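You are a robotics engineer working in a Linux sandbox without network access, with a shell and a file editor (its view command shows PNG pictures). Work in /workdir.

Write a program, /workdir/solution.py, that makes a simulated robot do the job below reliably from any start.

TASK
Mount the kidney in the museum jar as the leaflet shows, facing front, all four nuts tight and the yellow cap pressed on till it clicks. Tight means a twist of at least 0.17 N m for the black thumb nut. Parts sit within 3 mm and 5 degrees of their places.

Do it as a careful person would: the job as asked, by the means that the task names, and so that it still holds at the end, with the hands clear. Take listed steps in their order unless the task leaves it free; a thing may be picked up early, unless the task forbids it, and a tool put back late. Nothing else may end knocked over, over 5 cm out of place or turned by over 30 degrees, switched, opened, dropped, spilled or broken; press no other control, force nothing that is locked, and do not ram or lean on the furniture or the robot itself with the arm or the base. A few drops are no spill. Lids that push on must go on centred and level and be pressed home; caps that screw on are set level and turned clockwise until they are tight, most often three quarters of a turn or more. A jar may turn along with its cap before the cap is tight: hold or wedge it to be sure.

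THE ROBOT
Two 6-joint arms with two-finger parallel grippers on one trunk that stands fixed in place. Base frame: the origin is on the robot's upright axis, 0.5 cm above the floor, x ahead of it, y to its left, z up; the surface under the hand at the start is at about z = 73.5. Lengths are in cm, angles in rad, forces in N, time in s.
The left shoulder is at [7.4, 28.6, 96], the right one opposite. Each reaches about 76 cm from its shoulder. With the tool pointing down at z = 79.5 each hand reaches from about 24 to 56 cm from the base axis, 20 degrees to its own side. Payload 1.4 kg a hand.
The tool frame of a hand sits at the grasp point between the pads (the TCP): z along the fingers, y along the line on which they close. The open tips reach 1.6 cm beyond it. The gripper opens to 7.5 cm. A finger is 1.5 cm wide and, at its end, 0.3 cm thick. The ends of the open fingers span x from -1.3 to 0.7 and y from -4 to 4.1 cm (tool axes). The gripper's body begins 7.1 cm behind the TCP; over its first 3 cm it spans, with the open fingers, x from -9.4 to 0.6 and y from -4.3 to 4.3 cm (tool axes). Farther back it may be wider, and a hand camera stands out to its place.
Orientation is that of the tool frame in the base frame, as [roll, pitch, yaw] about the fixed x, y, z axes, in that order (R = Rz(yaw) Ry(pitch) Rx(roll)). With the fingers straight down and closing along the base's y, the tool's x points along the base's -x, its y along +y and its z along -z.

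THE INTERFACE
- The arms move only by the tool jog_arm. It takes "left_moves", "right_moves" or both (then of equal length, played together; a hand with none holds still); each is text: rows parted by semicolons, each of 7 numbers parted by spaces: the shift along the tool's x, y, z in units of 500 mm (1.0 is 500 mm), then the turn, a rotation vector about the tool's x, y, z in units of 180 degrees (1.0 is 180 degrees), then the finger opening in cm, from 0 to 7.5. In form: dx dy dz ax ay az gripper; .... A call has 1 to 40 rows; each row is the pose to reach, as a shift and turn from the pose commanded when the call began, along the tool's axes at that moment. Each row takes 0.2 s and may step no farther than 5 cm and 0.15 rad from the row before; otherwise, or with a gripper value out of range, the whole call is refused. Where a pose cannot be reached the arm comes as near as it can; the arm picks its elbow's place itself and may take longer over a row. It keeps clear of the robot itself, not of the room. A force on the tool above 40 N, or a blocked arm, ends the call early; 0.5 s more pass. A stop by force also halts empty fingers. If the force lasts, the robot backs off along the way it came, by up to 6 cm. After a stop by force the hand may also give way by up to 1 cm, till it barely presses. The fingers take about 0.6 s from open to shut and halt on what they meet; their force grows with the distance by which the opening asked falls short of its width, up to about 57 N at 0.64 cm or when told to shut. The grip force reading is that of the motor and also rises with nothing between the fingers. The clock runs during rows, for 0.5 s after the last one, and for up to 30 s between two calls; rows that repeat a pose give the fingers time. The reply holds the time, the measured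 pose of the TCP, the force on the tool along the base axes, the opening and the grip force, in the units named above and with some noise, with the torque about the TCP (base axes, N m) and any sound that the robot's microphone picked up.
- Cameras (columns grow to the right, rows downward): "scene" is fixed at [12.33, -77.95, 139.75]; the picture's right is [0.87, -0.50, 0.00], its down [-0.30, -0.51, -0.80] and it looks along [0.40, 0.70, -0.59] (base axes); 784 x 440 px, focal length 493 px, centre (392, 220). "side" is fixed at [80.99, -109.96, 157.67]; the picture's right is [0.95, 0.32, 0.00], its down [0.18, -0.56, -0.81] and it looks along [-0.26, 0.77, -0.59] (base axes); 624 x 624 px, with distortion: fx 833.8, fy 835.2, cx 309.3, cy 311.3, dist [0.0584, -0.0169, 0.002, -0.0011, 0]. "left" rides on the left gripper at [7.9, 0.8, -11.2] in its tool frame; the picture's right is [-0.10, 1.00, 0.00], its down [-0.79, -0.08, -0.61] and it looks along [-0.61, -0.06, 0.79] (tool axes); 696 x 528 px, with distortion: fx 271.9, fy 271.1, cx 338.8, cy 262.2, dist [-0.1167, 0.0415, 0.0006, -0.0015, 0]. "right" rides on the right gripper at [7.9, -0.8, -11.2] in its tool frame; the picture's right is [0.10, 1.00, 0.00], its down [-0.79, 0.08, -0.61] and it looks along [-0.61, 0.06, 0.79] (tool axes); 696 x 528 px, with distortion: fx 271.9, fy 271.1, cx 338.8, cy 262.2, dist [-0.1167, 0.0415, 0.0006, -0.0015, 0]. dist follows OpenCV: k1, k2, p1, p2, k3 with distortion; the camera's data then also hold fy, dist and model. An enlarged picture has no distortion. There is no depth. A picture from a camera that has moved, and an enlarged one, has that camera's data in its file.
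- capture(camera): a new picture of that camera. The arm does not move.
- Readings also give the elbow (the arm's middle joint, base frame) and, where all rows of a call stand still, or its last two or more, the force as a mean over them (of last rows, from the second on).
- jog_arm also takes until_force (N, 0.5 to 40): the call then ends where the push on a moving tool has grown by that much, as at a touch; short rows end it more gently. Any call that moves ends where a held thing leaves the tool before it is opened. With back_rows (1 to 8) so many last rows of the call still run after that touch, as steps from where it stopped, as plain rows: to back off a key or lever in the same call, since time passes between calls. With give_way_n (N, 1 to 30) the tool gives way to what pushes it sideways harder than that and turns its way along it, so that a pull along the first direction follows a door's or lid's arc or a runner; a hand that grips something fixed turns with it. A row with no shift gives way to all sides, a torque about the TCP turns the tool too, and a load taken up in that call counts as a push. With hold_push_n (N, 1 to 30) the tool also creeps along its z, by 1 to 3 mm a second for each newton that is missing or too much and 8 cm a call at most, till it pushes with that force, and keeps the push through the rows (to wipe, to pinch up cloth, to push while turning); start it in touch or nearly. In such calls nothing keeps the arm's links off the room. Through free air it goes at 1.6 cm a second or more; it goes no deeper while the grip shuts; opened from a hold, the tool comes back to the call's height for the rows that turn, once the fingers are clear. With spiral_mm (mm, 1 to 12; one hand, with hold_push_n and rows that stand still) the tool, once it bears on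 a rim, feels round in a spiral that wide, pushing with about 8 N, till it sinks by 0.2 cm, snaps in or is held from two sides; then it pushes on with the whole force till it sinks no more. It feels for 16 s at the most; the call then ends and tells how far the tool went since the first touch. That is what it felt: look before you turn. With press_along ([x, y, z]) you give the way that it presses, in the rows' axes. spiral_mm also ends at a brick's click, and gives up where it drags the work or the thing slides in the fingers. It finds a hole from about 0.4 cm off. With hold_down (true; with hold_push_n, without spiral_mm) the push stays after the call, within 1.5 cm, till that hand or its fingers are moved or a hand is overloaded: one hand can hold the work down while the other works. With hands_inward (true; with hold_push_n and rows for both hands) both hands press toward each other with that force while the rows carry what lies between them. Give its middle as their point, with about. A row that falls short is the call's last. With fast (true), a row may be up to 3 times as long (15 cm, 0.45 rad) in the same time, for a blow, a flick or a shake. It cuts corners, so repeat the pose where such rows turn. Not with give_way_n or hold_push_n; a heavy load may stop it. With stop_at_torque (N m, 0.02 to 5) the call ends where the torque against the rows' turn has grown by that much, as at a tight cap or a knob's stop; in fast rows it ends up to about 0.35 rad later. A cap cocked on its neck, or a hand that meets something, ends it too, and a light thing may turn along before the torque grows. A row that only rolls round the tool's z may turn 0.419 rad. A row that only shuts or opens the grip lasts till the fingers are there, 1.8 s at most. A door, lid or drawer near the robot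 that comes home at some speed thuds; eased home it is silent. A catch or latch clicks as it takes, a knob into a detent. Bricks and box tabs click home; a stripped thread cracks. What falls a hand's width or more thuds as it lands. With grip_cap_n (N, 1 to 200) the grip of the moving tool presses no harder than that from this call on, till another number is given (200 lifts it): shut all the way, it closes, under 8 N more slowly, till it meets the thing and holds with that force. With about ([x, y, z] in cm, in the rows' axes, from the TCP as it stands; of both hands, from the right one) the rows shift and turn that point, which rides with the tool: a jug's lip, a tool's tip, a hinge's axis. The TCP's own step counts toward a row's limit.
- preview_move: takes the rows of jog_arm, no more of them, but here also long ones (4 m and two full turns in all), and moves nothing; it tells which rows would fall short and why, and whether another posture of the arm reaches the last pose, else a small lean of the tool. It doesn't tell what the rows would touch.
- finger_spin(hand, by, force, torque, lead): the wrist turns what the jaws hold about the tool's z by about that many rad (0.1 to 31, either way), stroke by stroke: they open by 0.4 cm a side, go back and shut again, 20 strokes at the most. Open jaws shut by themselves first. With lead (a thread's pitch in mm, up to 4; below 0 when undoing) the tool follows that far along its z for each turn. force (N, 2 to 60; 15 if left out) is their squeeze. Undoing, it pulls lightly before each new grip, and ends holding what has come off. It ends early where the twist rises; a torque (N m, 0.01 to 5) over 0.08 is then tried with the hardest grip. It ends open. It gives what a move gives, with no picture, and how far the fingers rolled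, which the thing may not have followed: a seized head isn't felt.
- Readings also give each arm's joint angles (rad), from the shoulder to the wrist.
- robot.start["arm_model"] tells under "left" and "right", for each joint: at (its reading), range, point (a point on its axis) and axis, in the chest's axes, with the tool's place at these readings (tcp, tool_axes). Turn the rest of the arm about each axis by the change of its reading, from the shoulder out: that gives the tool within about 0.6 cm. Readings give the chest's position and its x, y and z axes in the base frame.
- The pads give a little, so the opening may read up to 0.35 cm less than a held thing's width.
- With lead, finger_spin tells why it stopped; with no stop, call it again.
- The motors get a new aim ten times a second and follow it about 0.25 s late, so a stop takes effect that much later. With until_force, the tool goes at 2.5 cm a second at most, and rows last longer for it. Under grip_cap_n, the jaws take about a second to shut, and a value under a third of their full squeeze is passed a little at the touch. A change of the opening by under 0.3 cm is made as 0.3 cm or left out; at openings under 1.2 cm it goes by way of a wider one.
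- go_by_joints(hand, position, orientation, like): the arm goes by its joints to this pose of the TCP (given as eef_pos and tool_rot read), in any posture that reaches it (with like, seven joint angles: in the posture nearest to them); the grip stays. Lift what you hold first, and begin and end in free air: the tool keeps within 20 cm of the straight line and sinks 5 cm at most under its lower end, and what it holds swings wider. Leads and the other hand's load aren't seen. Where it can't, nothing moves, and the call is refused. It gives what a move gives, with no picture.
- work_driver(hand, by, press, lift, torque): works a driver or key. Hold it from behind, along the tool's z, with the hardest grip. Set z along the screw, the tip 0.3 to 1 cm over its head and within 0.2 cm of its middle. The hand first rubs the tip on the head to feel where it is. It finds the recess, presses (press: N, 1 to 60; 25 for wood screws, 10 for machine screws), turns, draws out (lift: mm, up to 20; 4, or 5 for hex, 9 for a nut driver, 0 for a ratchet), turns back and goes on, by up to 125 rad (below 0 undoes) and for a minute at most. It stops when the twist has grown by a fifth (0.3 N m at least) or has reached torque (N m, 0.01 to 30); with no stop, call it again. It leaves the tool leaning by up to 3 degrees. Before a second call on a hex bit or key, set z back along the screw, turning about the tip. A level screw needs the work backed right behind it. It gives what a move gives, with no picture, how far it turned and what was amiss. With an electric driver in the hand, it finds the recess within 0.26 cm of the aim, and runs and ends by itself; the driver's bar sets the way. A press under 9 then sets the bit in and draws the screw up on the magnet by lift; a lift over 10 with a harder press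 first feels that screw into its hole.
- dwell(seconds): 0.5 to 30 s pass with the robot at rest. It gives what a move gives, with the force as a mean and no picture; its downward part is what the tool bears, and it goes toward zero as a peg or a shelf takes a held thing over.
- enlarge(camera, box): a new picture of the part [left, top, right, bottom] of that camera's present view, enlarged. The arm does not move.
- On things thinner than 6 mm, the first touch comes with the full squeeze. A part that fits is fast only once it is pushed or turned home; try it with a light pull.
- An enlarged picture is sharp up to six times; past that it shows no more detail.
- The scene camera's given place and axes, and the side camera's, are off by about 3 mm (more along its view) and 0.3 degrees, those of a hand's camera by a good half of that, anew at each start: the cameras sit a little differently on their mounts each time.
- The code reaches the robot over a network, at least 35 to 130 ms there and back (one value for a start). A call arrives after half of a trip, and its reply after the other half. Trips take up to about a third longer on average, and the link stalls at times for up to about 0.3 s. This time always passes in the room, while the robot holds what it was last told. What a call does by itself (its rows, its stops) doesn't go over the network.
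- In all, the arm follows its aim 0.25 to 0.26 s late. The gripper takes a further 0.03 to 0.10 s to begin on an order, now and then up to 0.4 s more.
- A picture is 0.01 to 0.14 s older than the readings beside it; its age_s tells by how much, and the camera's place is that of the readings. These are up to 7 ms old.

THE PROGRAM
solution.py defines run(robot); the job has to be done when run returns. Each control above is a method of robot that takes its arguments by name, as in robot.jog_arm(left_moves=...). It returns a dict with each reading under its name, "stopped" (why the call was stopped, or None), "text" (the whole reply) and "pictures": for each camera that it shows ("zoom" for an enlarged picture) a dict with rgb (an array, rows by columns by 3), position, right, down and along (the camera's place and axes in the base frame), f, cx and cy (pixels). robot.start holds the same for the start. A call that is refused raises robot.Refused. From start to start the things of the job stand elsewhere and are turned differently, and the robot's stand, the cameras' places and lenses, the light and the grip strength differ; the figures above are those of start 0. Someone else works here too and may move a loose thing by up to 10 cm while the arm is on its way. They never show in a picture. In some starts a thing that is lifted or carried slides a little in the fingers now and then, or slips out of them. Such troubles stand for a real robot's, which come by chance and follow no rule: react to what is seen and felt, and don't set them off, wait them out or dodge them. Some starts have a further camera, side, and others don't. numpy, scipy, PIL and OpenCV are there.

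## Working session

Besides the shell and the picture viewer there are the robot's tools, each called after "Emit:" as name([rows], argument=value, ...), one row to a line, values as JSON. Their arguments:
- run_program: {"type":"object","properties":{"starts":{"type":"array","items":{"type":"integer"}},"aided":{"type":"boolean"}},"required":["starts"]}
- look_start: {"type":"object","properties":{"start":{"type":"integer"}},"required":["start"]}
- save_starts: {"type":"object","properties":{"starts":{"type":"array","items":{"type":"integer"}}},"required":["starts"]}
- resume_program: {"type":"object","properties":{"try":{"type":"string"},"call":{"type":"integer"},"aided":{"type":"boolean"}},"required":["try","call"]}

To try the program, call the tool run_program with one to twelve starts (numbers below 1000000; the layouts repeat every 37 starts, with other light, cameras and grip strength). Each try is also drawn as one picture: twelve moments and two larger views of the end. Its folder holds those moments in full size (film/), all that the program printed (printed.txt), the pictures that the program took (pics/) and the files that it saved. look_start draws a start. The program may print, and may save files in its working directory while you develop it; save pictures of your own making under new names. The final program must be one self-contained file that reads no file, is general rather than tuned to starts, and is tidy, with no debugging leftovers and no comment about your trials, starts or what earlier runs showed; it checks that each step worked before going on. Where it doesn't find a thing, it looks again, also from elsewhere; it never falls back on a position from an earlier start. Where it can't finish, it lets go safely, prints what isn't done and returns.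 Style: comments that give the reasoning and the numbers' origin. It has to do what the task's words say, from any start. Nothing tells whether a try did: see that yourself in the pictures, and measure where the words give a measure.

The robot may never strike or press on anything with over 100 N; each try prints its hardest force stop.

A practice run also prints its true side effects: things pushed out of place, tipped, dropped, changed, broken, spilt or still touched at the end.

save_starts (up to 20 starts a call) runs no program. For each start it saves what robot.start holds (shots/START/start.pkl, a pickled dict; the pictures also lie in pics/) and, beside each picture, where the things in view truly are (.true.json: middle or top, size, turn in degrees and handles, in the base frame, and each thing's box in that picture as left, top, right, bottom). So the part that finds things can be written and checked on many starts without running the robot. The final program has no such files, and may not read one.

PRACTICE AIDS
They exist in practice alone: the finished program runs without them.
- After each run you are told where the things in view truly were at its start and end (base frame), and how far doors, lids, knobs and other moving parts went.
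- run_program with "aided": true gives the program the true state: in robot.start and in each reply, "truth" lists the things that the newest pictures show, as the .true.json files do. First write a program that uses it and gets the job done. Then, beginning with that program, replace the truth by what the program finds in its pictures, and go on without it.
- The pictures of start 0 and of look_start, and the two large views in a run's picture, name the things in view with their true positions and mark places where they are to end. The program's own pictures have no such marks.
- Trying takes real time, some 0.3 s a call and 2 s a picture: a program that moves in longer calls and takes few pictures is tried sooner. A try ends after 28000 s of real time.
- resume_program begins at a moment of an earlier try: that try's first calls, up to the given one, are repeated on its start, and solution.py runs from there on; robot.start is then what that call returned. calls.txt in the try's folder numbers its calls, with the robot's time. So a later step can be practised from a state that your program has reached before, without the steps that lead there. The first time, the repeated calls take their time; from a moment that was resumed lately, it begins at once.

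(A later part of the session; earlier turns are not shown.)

Emit:
run_program(starts=[1,2,3,4,5,6,7,10,11,13,16,20], aided=true)

```text
start 1: the program ran to its end; ended at 134 s after 126 calls; force stops 0; side effects: none; picture: runs/049_start1/film.png
truly, at the start (base frame, cm): blue backing plate middle [60.4, 19.0, 80.7], turned -66.0 degrees; kidney mount middle [53.9, 16.1, 80.7], turned -66.0 degrees; red fibre gasket middle [38.1, 20.3, 75.9], turned -87.0 degrees; clear jar lid middle [65.1, -30.7, 75.8], turned 169.0 degrees; black thumb nut middle [34.9, -16.2, 75.0], turned 149.0 degrees; black thumb nut middle [40.0, -24.8, 75.0], turned -8.0 degrees; black thumb nut middle [47.5, -26.7, 75.0], turned -2.0 degrees; black thumb nut middle [43.7, -30.6, 75.0], turned -1.0 degrees; yellow filler cap middle [51.1, -34.7, 75.1], turned 16.0 degrees; gasket rest middle [38.1, 20.3, 75.0], turned -87.0 degrees; museum jar middle [53.6, -7.4, 82.7], turned -79.0 degrees; plate holder middle [57.1, 17.5, 76.0], turned -66.0 degrees
truly, at the end (base frame, cm): blue backing plate middle [55.6, -7.1, 82.1], turned -79.0 degrees; kidney mount middle [46.3, 6.8, 75.3], turned -77.0 degrees; red fibre gasket middle [37.9, 21.2, 75.9], turned -85.0 degrees; clear jar lid middle [65.1, -30.7, 75.8], turned 169.0 degrees; black thumb nut middle [34.9, -16.2, 75.0], turned 149.0 degrees; black thumb nut middle [40.0, -24.8, 75.0], turned -8.0 degrees; black thumb nut middle [47.5, -26.7, 75.0], turned -2.0 degrees; black thumb nut middle [43.7, -30.6, 75.0], turned -1.0 degrees; yellow filler cap middle [51.1, -34.7, 75.1], turned 16.0 degrees; museum jar middle [53.6, -7.4, 82.7], turned -79.0 degrees; plate holder middle [57.0, 17.5,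 76.0], turned -66.0 degrees; gasket rest middle [38.1, 20.3, 75.0], turned -87.0 degrees
dropped kidney mount 0.41 call 126

start 2: the program ran to its end; ended at 177 s after 158 calls; force stops 0; side effects: none; picture: runs/049_start2/film.png
truly, at the start (base frame, cm): blue backing plate middle [64.3, 24.2, 79.4], turned -83.0 degrees; kidney mount middle [57.3, 23.4, 79.4], turned -83.0 degrees; red fibre gasket middle [40.3, 19.0, 74.6], turned -92.0 degrees; clear jar lid middle [62.9, -30.3, 74.4], turned -54.0 degrees; black thumb nut middle [42.1, -4.7, 73.7], turned 30.0 degrees; black thumb nut middle [35.4, -24.3, 73.7], turned -110.0 degrees; black thumb nut middle [50.9, -17.0, 73.7], turned -13.0 degrees; black thumb nut middle [43.4, -12.8, 73.7], turned -28.0 degrees; yellow filler cap middle [42.7, -28.0, 73.8], turned -36.0 degrees; gasket rest middle [40.3, 19.0, 73.7], turned -92.0 degrees; museum jar middle [54.3, -0.4, 81.4], turned -90.0 degrees; plate holder middle [60.7, 23.8, 74.7], turned -83.0 degrees; molar tooth middle [60.4, -59.7, 76.3], turned -90.0 degrees
truly, at the end (base frame, cm): blue backing plate middle [56.3, -0.4, 80.8], turned -90.0 degrees; kidney mount middle [51.5, -0.1, 88.8], turned -70.0 degrees; red fibre gasket middle [40.3, 19.0, 74.6], turned -92.0 degrees; clear jar lid middle [62.9, -30.3, 74.4], turned -54.0 degrees; black thumb nut middle [42.1, -4.7, 73.7], turned 30.0 degrees; black thumb nut middle [35.4, -24.3, 73.7], turned -110.0 degrees; black thumb nut middle [50.9, -17.0, 73.7], turned -13.0 degrees; black thumb nut middle [43.4, -12.8, 73.7], turned -28.0 degrees; yellow filler cap middle [42.7, -28.0, 73.8], turned -36.0 degrees; museum jar middle [54.3, -0.4, 81.4],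 turned -90.0 degrees; gasket rest middle [40.3, 19.0, 73.7], turned -92.0 degrees; plate holder middle [60.2, 23.3, 74.7], turned -72.0 degrees
dropped kidney mount 0.80 call 158

start 3: the program ran to its end; ended at 118 s after 104 calls; force stops 0; side effects: none; picture: runs/049_start3/film.png
truly, at the start (base frame, cm): blue backing plate middle [68.9, 21.7, 81.2], turned -94.0 degrees; kidney mount middle [61.8, 22.2, 81.2], turned -94.0 degrees; red fibre gasket middle [35.8, 31.5, 76.4], turned -119.0 degrees; clear jar lid middle [59.5, -14.2, 76.2], turned -155.0 degrees; black thumb nut middle [39.4, -12.5, 75.5], turned 24.0 degrees; black thumb nut middle [35.1, -22.7, 75.5], turned 9.0 degrees; black thumb nut middle [35.5, -2.5, 75.5], turned -37.0 degrees; black thumb nut middle [31.9, -8.2, 75.5], turned -21.0 degrees; yellow filler cap middle [37.3, -33.1, 75.6], turned -45.0 degrees; museum jar middle [49.9, 5.3, 83.2], turned -82.0 degrees; gasket rest middle [35.8, 31.5, 75.5], turned -119.0 degrees
truly, at the end (base frame, cm): blue backing plate middle [62.7, 20.2, 81.1], turned -62.0 degrees; kidney mount middle [59.9, 19.7, 81.2], turned -62.0 degrees; red fibre gasket middle [35.8, 31.5, 76.4], turned -119.0 degrees; clear jar lid middle [59.5, -14.2, 76.2], turned -155.0 degrees; black thumb nut middle [39.4, -12.5, 75.5], turned 24.0 degrees; black thumb nut middle [35.1, -22.7, 75.5], turned 9.0 degrees; black thumb nut middle [35.5, -2.5, 75.5], turned -37.0 degrees; black thumb nut middle [31.9, -8.2, 75.5], turned -21.0 degrees; yellow filler cap middle [37.3, -33.1, 75.6], turned -45.0 degrees; plate holder middle [63.1, 21.4, 76.5], turned -62.0 degrees; museum jar middle [49.9, 5.3, 83.2], turned -82.0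 degrees; gasket rest middle [35.8, 31.5, 75.5], turned -119.0 degrees; leaflet middle [82.3, -10.7, 88.1], turned -75.0 degrees
dropped blue plate 0.27 call 104

start 4: the program ran to its end; ended at 126 s after 103 calls; force stops 0; side effects: none; picture: runs/049_start4/film.png
truly, at the start (base frame, cm): blue backing plate middle [64.5, 33.5, 80.6], turned -89.0 degrees; kidney mount middle [57.4, 33.4, 80.6], turned -89.0 degrees; red fibre gasket middle [39.6, 35.5, 75.8], turned -43.0 degrees; clear jar lid middle [60.5, -10.9, 75.6], turned -92.0 degrees; black thumb nut middle [39.5, -3.1, 74.9], turned 3.0 degrees; black thumb nut middle [35.7, -12.3, 74.9], turned 26.0 degrees; black thumb nut middle [48.3, -7.5, 74.9], turned 14.0 degrees; black thumb nut middle [41.2, -9.3, 74.9], turned 32.0 degrees; yellow filler cap middle [40.1, -17.1, 75.0], turned 80.0 degrees; museum jar middle [51.3, 9.1, 82.6], turned -75.0 degrees; gasket rest middle [39.6, 35.5, 74.9], turned -43.0 degrees; plate holder middle [60.9, 33.5, 75.9], turned -89.0 degrees
truly, at the end (base frame, cm): blue backing plate middle [49.2, 24.5, 75.4], turned -151.0 degrees; kidney mount middle [57.8, 31.1, 80.6], turned -62.0 degrees; red fibre gasket middle [39.4, 35.9, 75.8], turned -45.0 degrees; clear jar lid middle [60.5, -10.9, 75.6], turned -92.0 degrees; black thumb nut middle [39.5, -3.1, 74.9], turned 3.0 degrees; black thumb nut middle [35.7, -12.3, 74.9], turned 26.0 degrees; black thumb nut middle [48.3, -7.5, 74.9], turned 14.0 degrees; black thumb nut middle [41.2, -9.3, 74.9], turned 32.0 degrees; yellow filler cap middle [40.1, -17.1, 75.0], turned 80.0 degrees; museum jar middle [51.3, 9.1, 82.6], turned -75.0 degrees; plate holder middle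 [60.9, 32.7, 75.9], turned -62.0 degrees; gasket rest middle [39.6, 35.5, 74.9], turned -43.0 degrees
dropped blue plate 0.55 call 103

start 5: the program ran to its end; ended at 159 s after 141 calls; force stops 0; side effects: none; picture: runs/049_start5/film.png
truly, at the start (base frame, cm): blue backing plate middle [52.6, 28.0, 79.5], turned -52.0 degrees; kidney mount middle [47.0, 23.7, 79.5], turned -52.0 degrees; red fibre gasket middle [34.2, 19.4, 74.7], turned -72.0 degrees; clear jar lid middle [78.5, -15.4, 74.5], turned -133.0 degrees; black thumb nut middle [48.7, -4.5, 73.8], turned 68.0 degrees; black thumb nut middle [52.4, -25.2, 73.8], turned 125.0 degrees; black thumb nut middle [65.1, -8.8, 73.8], turned -33.0 degrees; black thumb nut middle [50.7, -19.2, 73.8], turned 12.0 degrees; yellow filler cap middle [57.9, -23.8, 73.9], turned -110.0 degrees; gasket rest middle [34.2, 19.4, 73.8], turned -72.0 degrees; plate holder middle [49.7, 25.8, 74.8], turned -52.0 degrees; museum jar middle [57.1, 3.3, 81.5], turned -60.0 degrees
truly, at the end (base frame, cm): blue backing plate middle [58.9, 4.3, 80.9], turned -60.0 degrees; kidney mount middle [49.3, 15.9, 76.8], turned 78.0 degrees; red fibre gasket middle [34.2, 19.4, 74.7], turned -72.0 degrees; clear jar lid middle [78.5, -15.4, 74.5], turned -133.0 degrees; black thumb nut middle [48.7, -4.5, 73.8], turned 68.0 degrees; black thumb nut middle [52.4, -25.2, 73.8], turned 125.0 degrees; black thumb nut middle [65.1, -8.8, 73.8], turned -33.0 degrees; black thumb nut middle [50.7, -19.2, 73.8], turned 12.0 degrees; yellow filler cap middle [57.9, -23.8, 73.9], turned -110.0 degrees; museum jar middle [57.1, 3.3, 81.5], turned -60.0 degrees; plate holder middle [49.7, 25.8, 74.8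], turned -52.0 degrees; gasket rest middle [34.2, 19.4, 73.8], turned -72.0 degrees
dropped kidney mount 0.71 call 141

start 6: the program ran to its end; ended at 184 s after 159 calls; force stops 0; side effects: none; picture: runs/049_start6/film.png
truly, at the start (base frame, cm): blue backing plate middle [70.9, 27.8, 80.3], turned -88.0 degrees; kidney mount middle [63.8, 27.6, 80.3], turned -88.0 degrees; red fibre gasket middle [48.0, 32.0, 75.5], turned -72.0 degrees; clear jar lid middle [59.3, -14.0, 75.3], turned -98.0 degrees; black thumb nut middle [38.3, -8.7, 74.6], turned 0.0 degrees; black thumb nut middle [41.7, -15.2, 74.6], turned -18.0 degrees; black thumb nut middle [40.2, 2.7, 74.6], turned -66.0 degrees; black thumb nut middle [45.4, -4.9, 74.6], turned 8.0 degrees; yellow filler cap middle [40.2, -22.4, 74.7], turned 103.0 degrees; gasket rest middle [48.0, 32.0, 74.6], turned -72.0 degrees; museum jar middle [55.9, 9.0, 82.2], turned -90.0 degrees; plate holder middle [67.3, 27.7, 75.6], turned -88.0 degrees
truly, at the end (base frame, cm): blue backing plate middle [57.9, 9.1, 81.7], turned -90.0 degrees; kidney mount middle [46.1, 18.8, 75.2], turned -87.0 degrees; red fibre gasket middle [48.5, 31.2, 75.5], turned -77.0 degrees; clear jar lid middle [59.3, -14.0, 75.3], turned -98.0 degrees; black thumb nut middle [38.3, -8.7, 74.6], turned 0.0 degrees; black thumb nut middle [41.7, -15.2, 74.6], turned -18.0 degrees; black thumb nut middle [40.2, 2.7, 74.6], turned -66.0 degrees; black thumb nut middle [45.4, -4.9, 74.6], turned 8.0 degrees; yellow filler cap middle [40.2, -22.4, 74.7], turned 103.0 degrees; museum jar middle [55.9, 9.0, 82.2], turned -90.0 degrees; plate holder middle [64.9, 27.0, 75.6], turned -57.0 degrees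; gasket rest middle [48.0, 32.0, 74.6], turned -72.0 degrees; molar tooth middle [61.8, -50.3, 77.2], turned -90.0 degrees; incisor tooth middle [61.8, -56.1, 77.5], turned -90.0 degrees
dropped kidney mount 0.69 call 159

start 7: the program ran to its end; ended at 119 s after 102 calls; force stops 0; side effects: none; picture: runs/049_start7/film.png
truly, at the start (base frame, cm): blue backing plate middle [66.4, 21.6, 80.1], turned -81.0 degrees; kidney mount middle [59.4, 20.4, 80.1], turned -81.0 degrees; red fibre gasket middle [39.4, 30.3, 75.3], turned -111.0 degrees; clear jar lid middle [55.4, -32.8, 75.1], turned 145.0 degrees; black thumb nut middle [35.3, -14.9, 74.4], turned 17.0 degrees; black thumb nut middle [31.0, -8.3, 74.4], turned 56.0 degrees; black thumb nut middle [42.0, -13.4, 74.4], turned 124.0 degrees; black thumb nut middle [30.3, -16.2, 74.4], turned -31.0 degrees; yellow filler cap middle [41.9, -23.2, 74.5], turned -16.0 degrees; museum jar middle [49.7, 1.4, 82.1], turned -92.0 degrees; gasket rest middle [39.4, 30.3, 74.4], turned -111.0 degrees; plate holder middle [62.9, 21.0, 75.4], turned -81.0 degrees
truly, at the end (base frame, cm): blue backing plate middle [51.6, 1.1, 90.2], turned -98.0 degrees; kidney mount middle [59.6, 19.4, 80.1], turned -65.0 degrees; red fibre gasket middle [39.4, 30.3, 75.3], turned -111.0 degrees; clear jar lid middle [55.4, -32.8, 75.1], turned 145.0 degrees; black thumb nut middle [35.3, -14.9, 74.4], turned 17.0 degrees; black thumb nut middle [31.0, -8.3, 74.4], turned 56.0 degrees; black thumb nut middle [42.0, -13.4, 74.4], turned 124.0 degrees; black thumb nut middle [30.3, -16.2, 74.4], turned -31.0 degrees; yellow filler cap middle [41.9, -23.2, 74.5], turned -16.0 degrees; museum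 jar middle [49.7, 1.4, 82.1], turned -92.0 degrees; plate holder middle [62.7, 20.9, 75.4], turned -65.0 degrees; leaflet middle [88.7, -15.5, 87.0], turned -86.0 degrees; gasket rest middle [39.4, 30.3, 74.4], turned -111.0 degrees
dropped blue plate 0.86 call 102

start 10: the program ran to its end; ended at 184 s after 173 calls; force stops 0; side effects: none; picture: runs/049_start10/film.png
truly, at the start (base frame, cm): blue backing plate middle [70.3, 21.1, 79.4], turned -73.0 degrees; kidney mount middle [63.6, 19.0, 79.4], turned -73.0 degrees; red fibre gasket middle [38.1, 22.7, 74.6], turned -81.0 degrees; clear jar lid middle [54.9, -21.2, 74.5], turned -77.0 degrees; black thumb nut middle [37.0, -16.3, 73.7], turned 81.0 degrees; black thumb nut middle [42.1, -9.0, 73.7], turned 19.0 degrees; black thumb nut middle [36.9, -3.7, 73.7], turned 60.0 degrees; black thumb nut middle [43.8, -15.5, 73.7], turned 7.0 degrees; yellow filler cap middle [38.9, -29.3, 73.8], turned -84.0 degrees; museum jar middle [52.3, 1.3, 81.4], turned -92.0 degrees; gasket rest middle [38.1, 22.7, 73.7], turned -81.0 degrees
truly, at the end (base frame, cm): blue backing plate middle [54.2, 1.1, 80.8], turned -92.0 degrees; kidney mount middle [46.2, 19.2, 74.3], turned -151.0 degrees; red fibre gasket middle [35.1, 22.5, 74.6], turned -76.0 degrees; clear jar lid middle [54.9, -21.2, 74.5], turned -77.0 degrees; black thumb nut middle [37.0, -16.3, 73.7], turned 81.0 degrees; black thumb nut middle [42.1, -9.0, 73.7], turned 19.0 degrees; black thumb nut middle [36.9, -3.7, 73.7], turned 60.0 degrees; black thumb nut middle [43.8, -15.5, 73.7], turned 7.0 degrees; yellow filler cap middle [38.9, -29.3, 73.8], turned -84.0 degrees; museum jar middle [52.3, 1.3,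 81.4], turned -92.0 degrees; gasket rest middle [38.0, 22.7, 73.7], turned -81.0 degrees; plate holder middle [66.4, 19.5, 74.7], turned -57.0 degrees
dropped kidney mount 0.29 call 173

start 11: the program ran to its end; ended at 73 s after 64 calls; force stops 0; side effects: jar backing on the floor; picture: runs/049_start11/film.png
truly, at the start (base frame, cm): blue backing plate middle [56.8, 16.5, 80.8], turned -93.0 degrees; kidney mount middle [49.8, 16.8, 80.8], turned -93.0 degrees; red fibre gasket middle [38.1, 13.2, 76.0], turned -96.0 degrees; clear jar lid middle [51.5, -31.5, 75.9], turned 99.0 degrees; black thumb nut middle [28.8, -23.3, 75.1], turned 23.0 degrees; black thumb nut middle [34.0, -35.2, 75.1], turned 0.0 degrees; black thumb nut middle [34.6, -25.3, 75.1], turned 77.0 degrees; black thumb nut middle [38.0, -30.5, 75.1], turned -30.0 degrees; yellow filler cap middle [42.4, -44.3, 75.2], turned 134.0 degrees; gasket rest middle [38.1, 13.2, 75.1], turned -96.0 degrees; museum jar middle [48.2, -7.5, 82.8], turned -96.0 degrees; plate holder middle [53.3, 16.7, 76.1], turned -93.0 degrees
truly, at the end (base frame, cm): blue backing plate middle [42.0, 48.5, 0.7], turned 98.0 degrees; kidney mount middle [49.8, 16.8, 80.8], turned -93.0 degrees; red fibre gasket middle [38.1, 13.2, 76.0], turned -96.0 degrees; clear jar lid middle [51.5, -31.5, 75.9], turned 99.0 degrees; black thumb nut middle [28.8, -23.3, 75.1], turned 23.0 degrees; black thumb nut middle [34.0, -35.2, 75.1], turned 0.0 degrees; black thumb nut middle [34.6, -25.3, 75.1], turned 77.0 degrees; black thumb nut middle [38.0, -30.5, 75.1], turned -30.0 degrees; yellow filler cap middle [42.4, -44.3, 75.2], turned 134.0 degrees; museum jar middle [48.2, -7.5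, 82.8], turned -96.0 degrees; gasket rest middle [38.1, 13.2, 75.1], turned -96.0 degrees; plate holder middle [53.2, 16.7, 76.1], turned -93.0 degrees
dropped blue plate 0.44 call 64

start 13: the program ran to its end; ended at 166 s after 167 calls; force stops 0; side effects: none; picture: runs/049_start13/film.png
truly, at the start (base frame, cm): blue backing plate middle [62.9, 24.6, 80.3], turned -63.0 degrees; kidney mount middle [56.6, 21.3, 80.3], turned -63.0 degrees; red fibre gasket middle [38.3, 27.5, 75.5], turned -55.0 degrees; clear jar lid middle [61.8, -32.4, 75.3], turned -66.0 degrees; black thumb nut middle [50.7, -12.2, 74.6], turned 3.0 degrees; black thumb nut middle [35.0, -18.9, 74.6], turned -140.0 degrees; black thumb nut middle [55.2, -16.5, 74.6], turned 10.0 degrees; black thumb nut middle [51.0, -20.7, 74.6], turned 115.0 degrees; yellow filler cap middle [49.0, -33.7, 74.7], turned -30.0 degrees; gasket rest middle [38.3, 27.5, 74.6], turned -55.0 degrees; museum jar middle [51.3, 0.1, 82.3], turned -83.0 degrees; plate holder middle [59.7, 22.9, 75.6], turned -63.0 degrees
truly, at the end (base frame, cm): blue backing plate middle [53.3, 0.2, 81.7], turned -83.0 degrees; kidney mount middle [50.7, 11.9, 75.2], turned -82.0 degrees; red fibre gasket middle [38.3, 27.5, 75.5], turned -55.0 degrees; clear jar lid middle [61.8, -32.4, 75.3], turned -66.0 degrees; black thumb nut middle [50.7, -12.2, 74.6], turned 3.0 degrees; black thumb nut middle [35.0, -18.9, 74.6], turned -140.0 degrees; black thumb nut middle [55.2, -16.5, 74.6], turned 10.0 degrees; black thumb nut middle [51.0, -20.7, 74.6], turned 115.0 degrees; yellow filler cap middle [49.0, -33.7, 74.7], turned -30.0 degrees; museum jar middle [51.3, 0.1, 82.3], turned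 -83.0 degrees; plate holder middle [59.7, 22.9, 75.6], turned -63.0 degrees; gasket rest middle [38.3, 27.5, 74.6], turned -55.0 degrees
Mishap: the left arm stopped in row 2 (left hand): the held thing left the tool; the commanded pose is now the measured one
dropped kidney mount 0.75 call 167

start 16: the program ran to its end; ended at 190 s after 156 calls; force stops 0; side effects: none; picture: runs/049_start16/film.png
truly, at the start (base frame, cm): blue backing plate middle [66.9, 26.4, 80.3], turned -75.0 degrees; kidney mount middle [60.1, 24.6, 80.3], turned -75.0 degrees; red fibre gasket middle [44.0, 21.8, 75.5], turned -93.0 degrees; clear jar lid middle [57.0, -23.7, 75.3], turned 91.0 degrees; black thumb nut middle [47.1, -19.2, 74.6], turned 151.0 degrees; black thumb nut middle [32.3, -21.9, 74.6], turned 40.0 degrees; black thumb nut middle [39.9, -9.1, 74.6], turned 87.0 degrees; black thumb nut middle [38.9, -20.3, 74.6], turned -24.0 degrees; yellow filler cap middle [32.0, -16.8, 74.7], turned -97.0 degrees; molar tooth middle [54.1, -58.0, 77.2], turned -93.0 degrees; gasket rest middle [44.0, 21.8, 74.6], turned -93.0 degrees; incisor tooth middle [53.9, -63.8, 77.5], turned -93.0 degrees; premolar tooth middle [53.6, -69.6, 77.3], turned -93.0 degrees; canine tooth middle [60.7, -58.3, 77.7], turned -93.0 degrees
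truly, at the end (base frame, cm): blue backing plate middle [53.1, 1.3, 81.7], turned -92.0 degrees; kidney mount middle [53.9, 20.6, 75.4], turned -74.0 degrees; red fibre gasket middle [43.3, 21.8, 75.5], turned -96.0 degrees; clear jar lid middle [57.0, -23.7, 75.3], turned 91.0 degrees; black thumb nut middle [47.1, -19.2, 74.6], turned 151.0 degrees; black thumb nut middle [32.3, -21.9, 74.6], turned 40.0 degrees; black thumb nut middle [39.9, -9.1, 74.6], turned 87.0 degrees; black thumb nut middle [38.9, -20.3, 74.6], turned -24.0 degrees; yellow filler cap middle [32.0, -16.8, 74.7], turned -97.0 degrees; museum jar middle [51.1, 1.5, 82.2], turned -93.0 degrees; plate holder middle [63.0, 24.9, 75.6], turned -64.0 degrees; gasket rest middle [44.0, 21.8, 74.6], turned -93.0 degrees
dropped kidney mount 0.22 call 156

start 20: the program ran to its end; ended at 111 s after 102 calls; force stops 0; side effects: none; picture: runs/049_start20/film.png
truly, at the start (base frame, cm): blue backing plate middle [70.9, 17.6, 79.6], turned -102.0 degrees; kidney mount middle [64.0, 19.1, 79.6], turned -102.0 degrees; red fibre gasket middle [39.9, 27.5, 74.8], turned -75.0 degrees; clear jar lid middle [59.3, -23.8, 74.6], turned -21.0 degrees; black thumb nut middle [33.1, -12.8, 73.9], turned 9.0 degrees; black thumb nut middle [33.1, -22.1, 73.9], turned 62.0 degrees; black thumb nut middle [43.0, -1.5, 73.9], turned 11.0 degrees; black thumb nut middle [41.4, -13.2, 73.9], turned 5.0 degrees; yellow filler cap middle [50.6, -36.6, 74.0], turned 15.0 degrees; museum jar middle [53.0, 0.0, 81.6], turned -93.0 degrees; gasket rest middle [39.9, 27.5, 73.9], turned -75.0 degrees
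truly, at the end (base frame, cm): blue backing plate middle [67.9, -4.8, 73.5], turned -159.0 degrees; kidney mount middle [63.9, 16.5, 79.6], turned -67.0 degrees; red fibre gasket middle [39.9, 27.5, 74.8], turned -75.0 degrees; clear jar lid middle [59.3, -23.8, 74.6], turned -21.0 degrees; black thumb nut middle [33.1, -12.8, 73.9], turned 9.0 degrees; black thumb nut middle [33.1, -22.1, 73.9], turned 62.0 degrees; black thumb nut middle [43.0, -1.5, 73.9], turned 11.0 degrees; black thumb nut middle [41.4, -13.2, 73.9], turned 5.0 degrees; yellow filler cap middle [50.6, -36.6, 74.0], turned 15.0 degrees; museum jar middle [53.0, 0.0, 81.6], turned -93.0 degrees; plate holder middle [67.1, 17.9, 74.9], turned -67.0 degrees; gasket rest middle [39.9, 27.5, 73.9], turned -75.0 degrees
dropped blue plate 0.71 call 102
```

```bash
cd /workdir && ls runs/049_start1/film; python - <<'E'
import cv2,glob,numpy as np
o=[]
for s in [1,2,3,4,5,6,7,10,11,13,16,20]:
    fs=sorted(glob.glob(f'runs/049_start{s}/film/*'))
    im=cv2.imread([f for f in fs if 'end' in f][0] if any('end' in f for f in fs) else fs[-1])
    if s==1: print(im.shape)
    im=cv2.resize(im,(480,360),interpolation=cv2.INTER_AREA); cv2.putText(im,str(s),(4,20),0,0.7,(0,255,255),2); o.append(im)
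cv2.imwrite('v/m.jpg',np.vstack([np.hstack(o[i:i+4]) for i in (0,4,8)]))
E
grep -v CHECKPOINT runs/049_start13/log.txt | sed 's/  */ /g' | cut -c1-110 | grep -m1 -B6 'TROUBLE'
```

```text
00_0s.png
01_12s.png
02_27s.png
03_40s.png
04_51s.png
05_63s.png
06_73s.png
07_85s.png
08_97s.png
09_110s.png
10_124s.png
11_134s.png
(400, 640, 3)
[99 217s] lower 10.40 [-0.01 0.05 10.51 -0.01 0. 0.07]
[100 218s] lower 9.20 [-0.14 0.05 9.26 0.03 0.12 0.01]
[101 219s] lower 8.00 [-0.03 0.1 7.93 0.01 0.02 0.07]
[102 220s] lower 6.80 [ 0.03 0.03 6.7 -0.04 0.06 0.04]
[103 221s] lower 5.60 [0. 0.02 5.61 0.02 0.05 0.01]
[104 222s] < jog_arm stopped in row 2 (left hand): the held thing left the tool; the commanded pose is now the
[104 222s] TROUBLE the left arm stopped in row 2 (left hand): the held thing left the tool; the commanded pose
```

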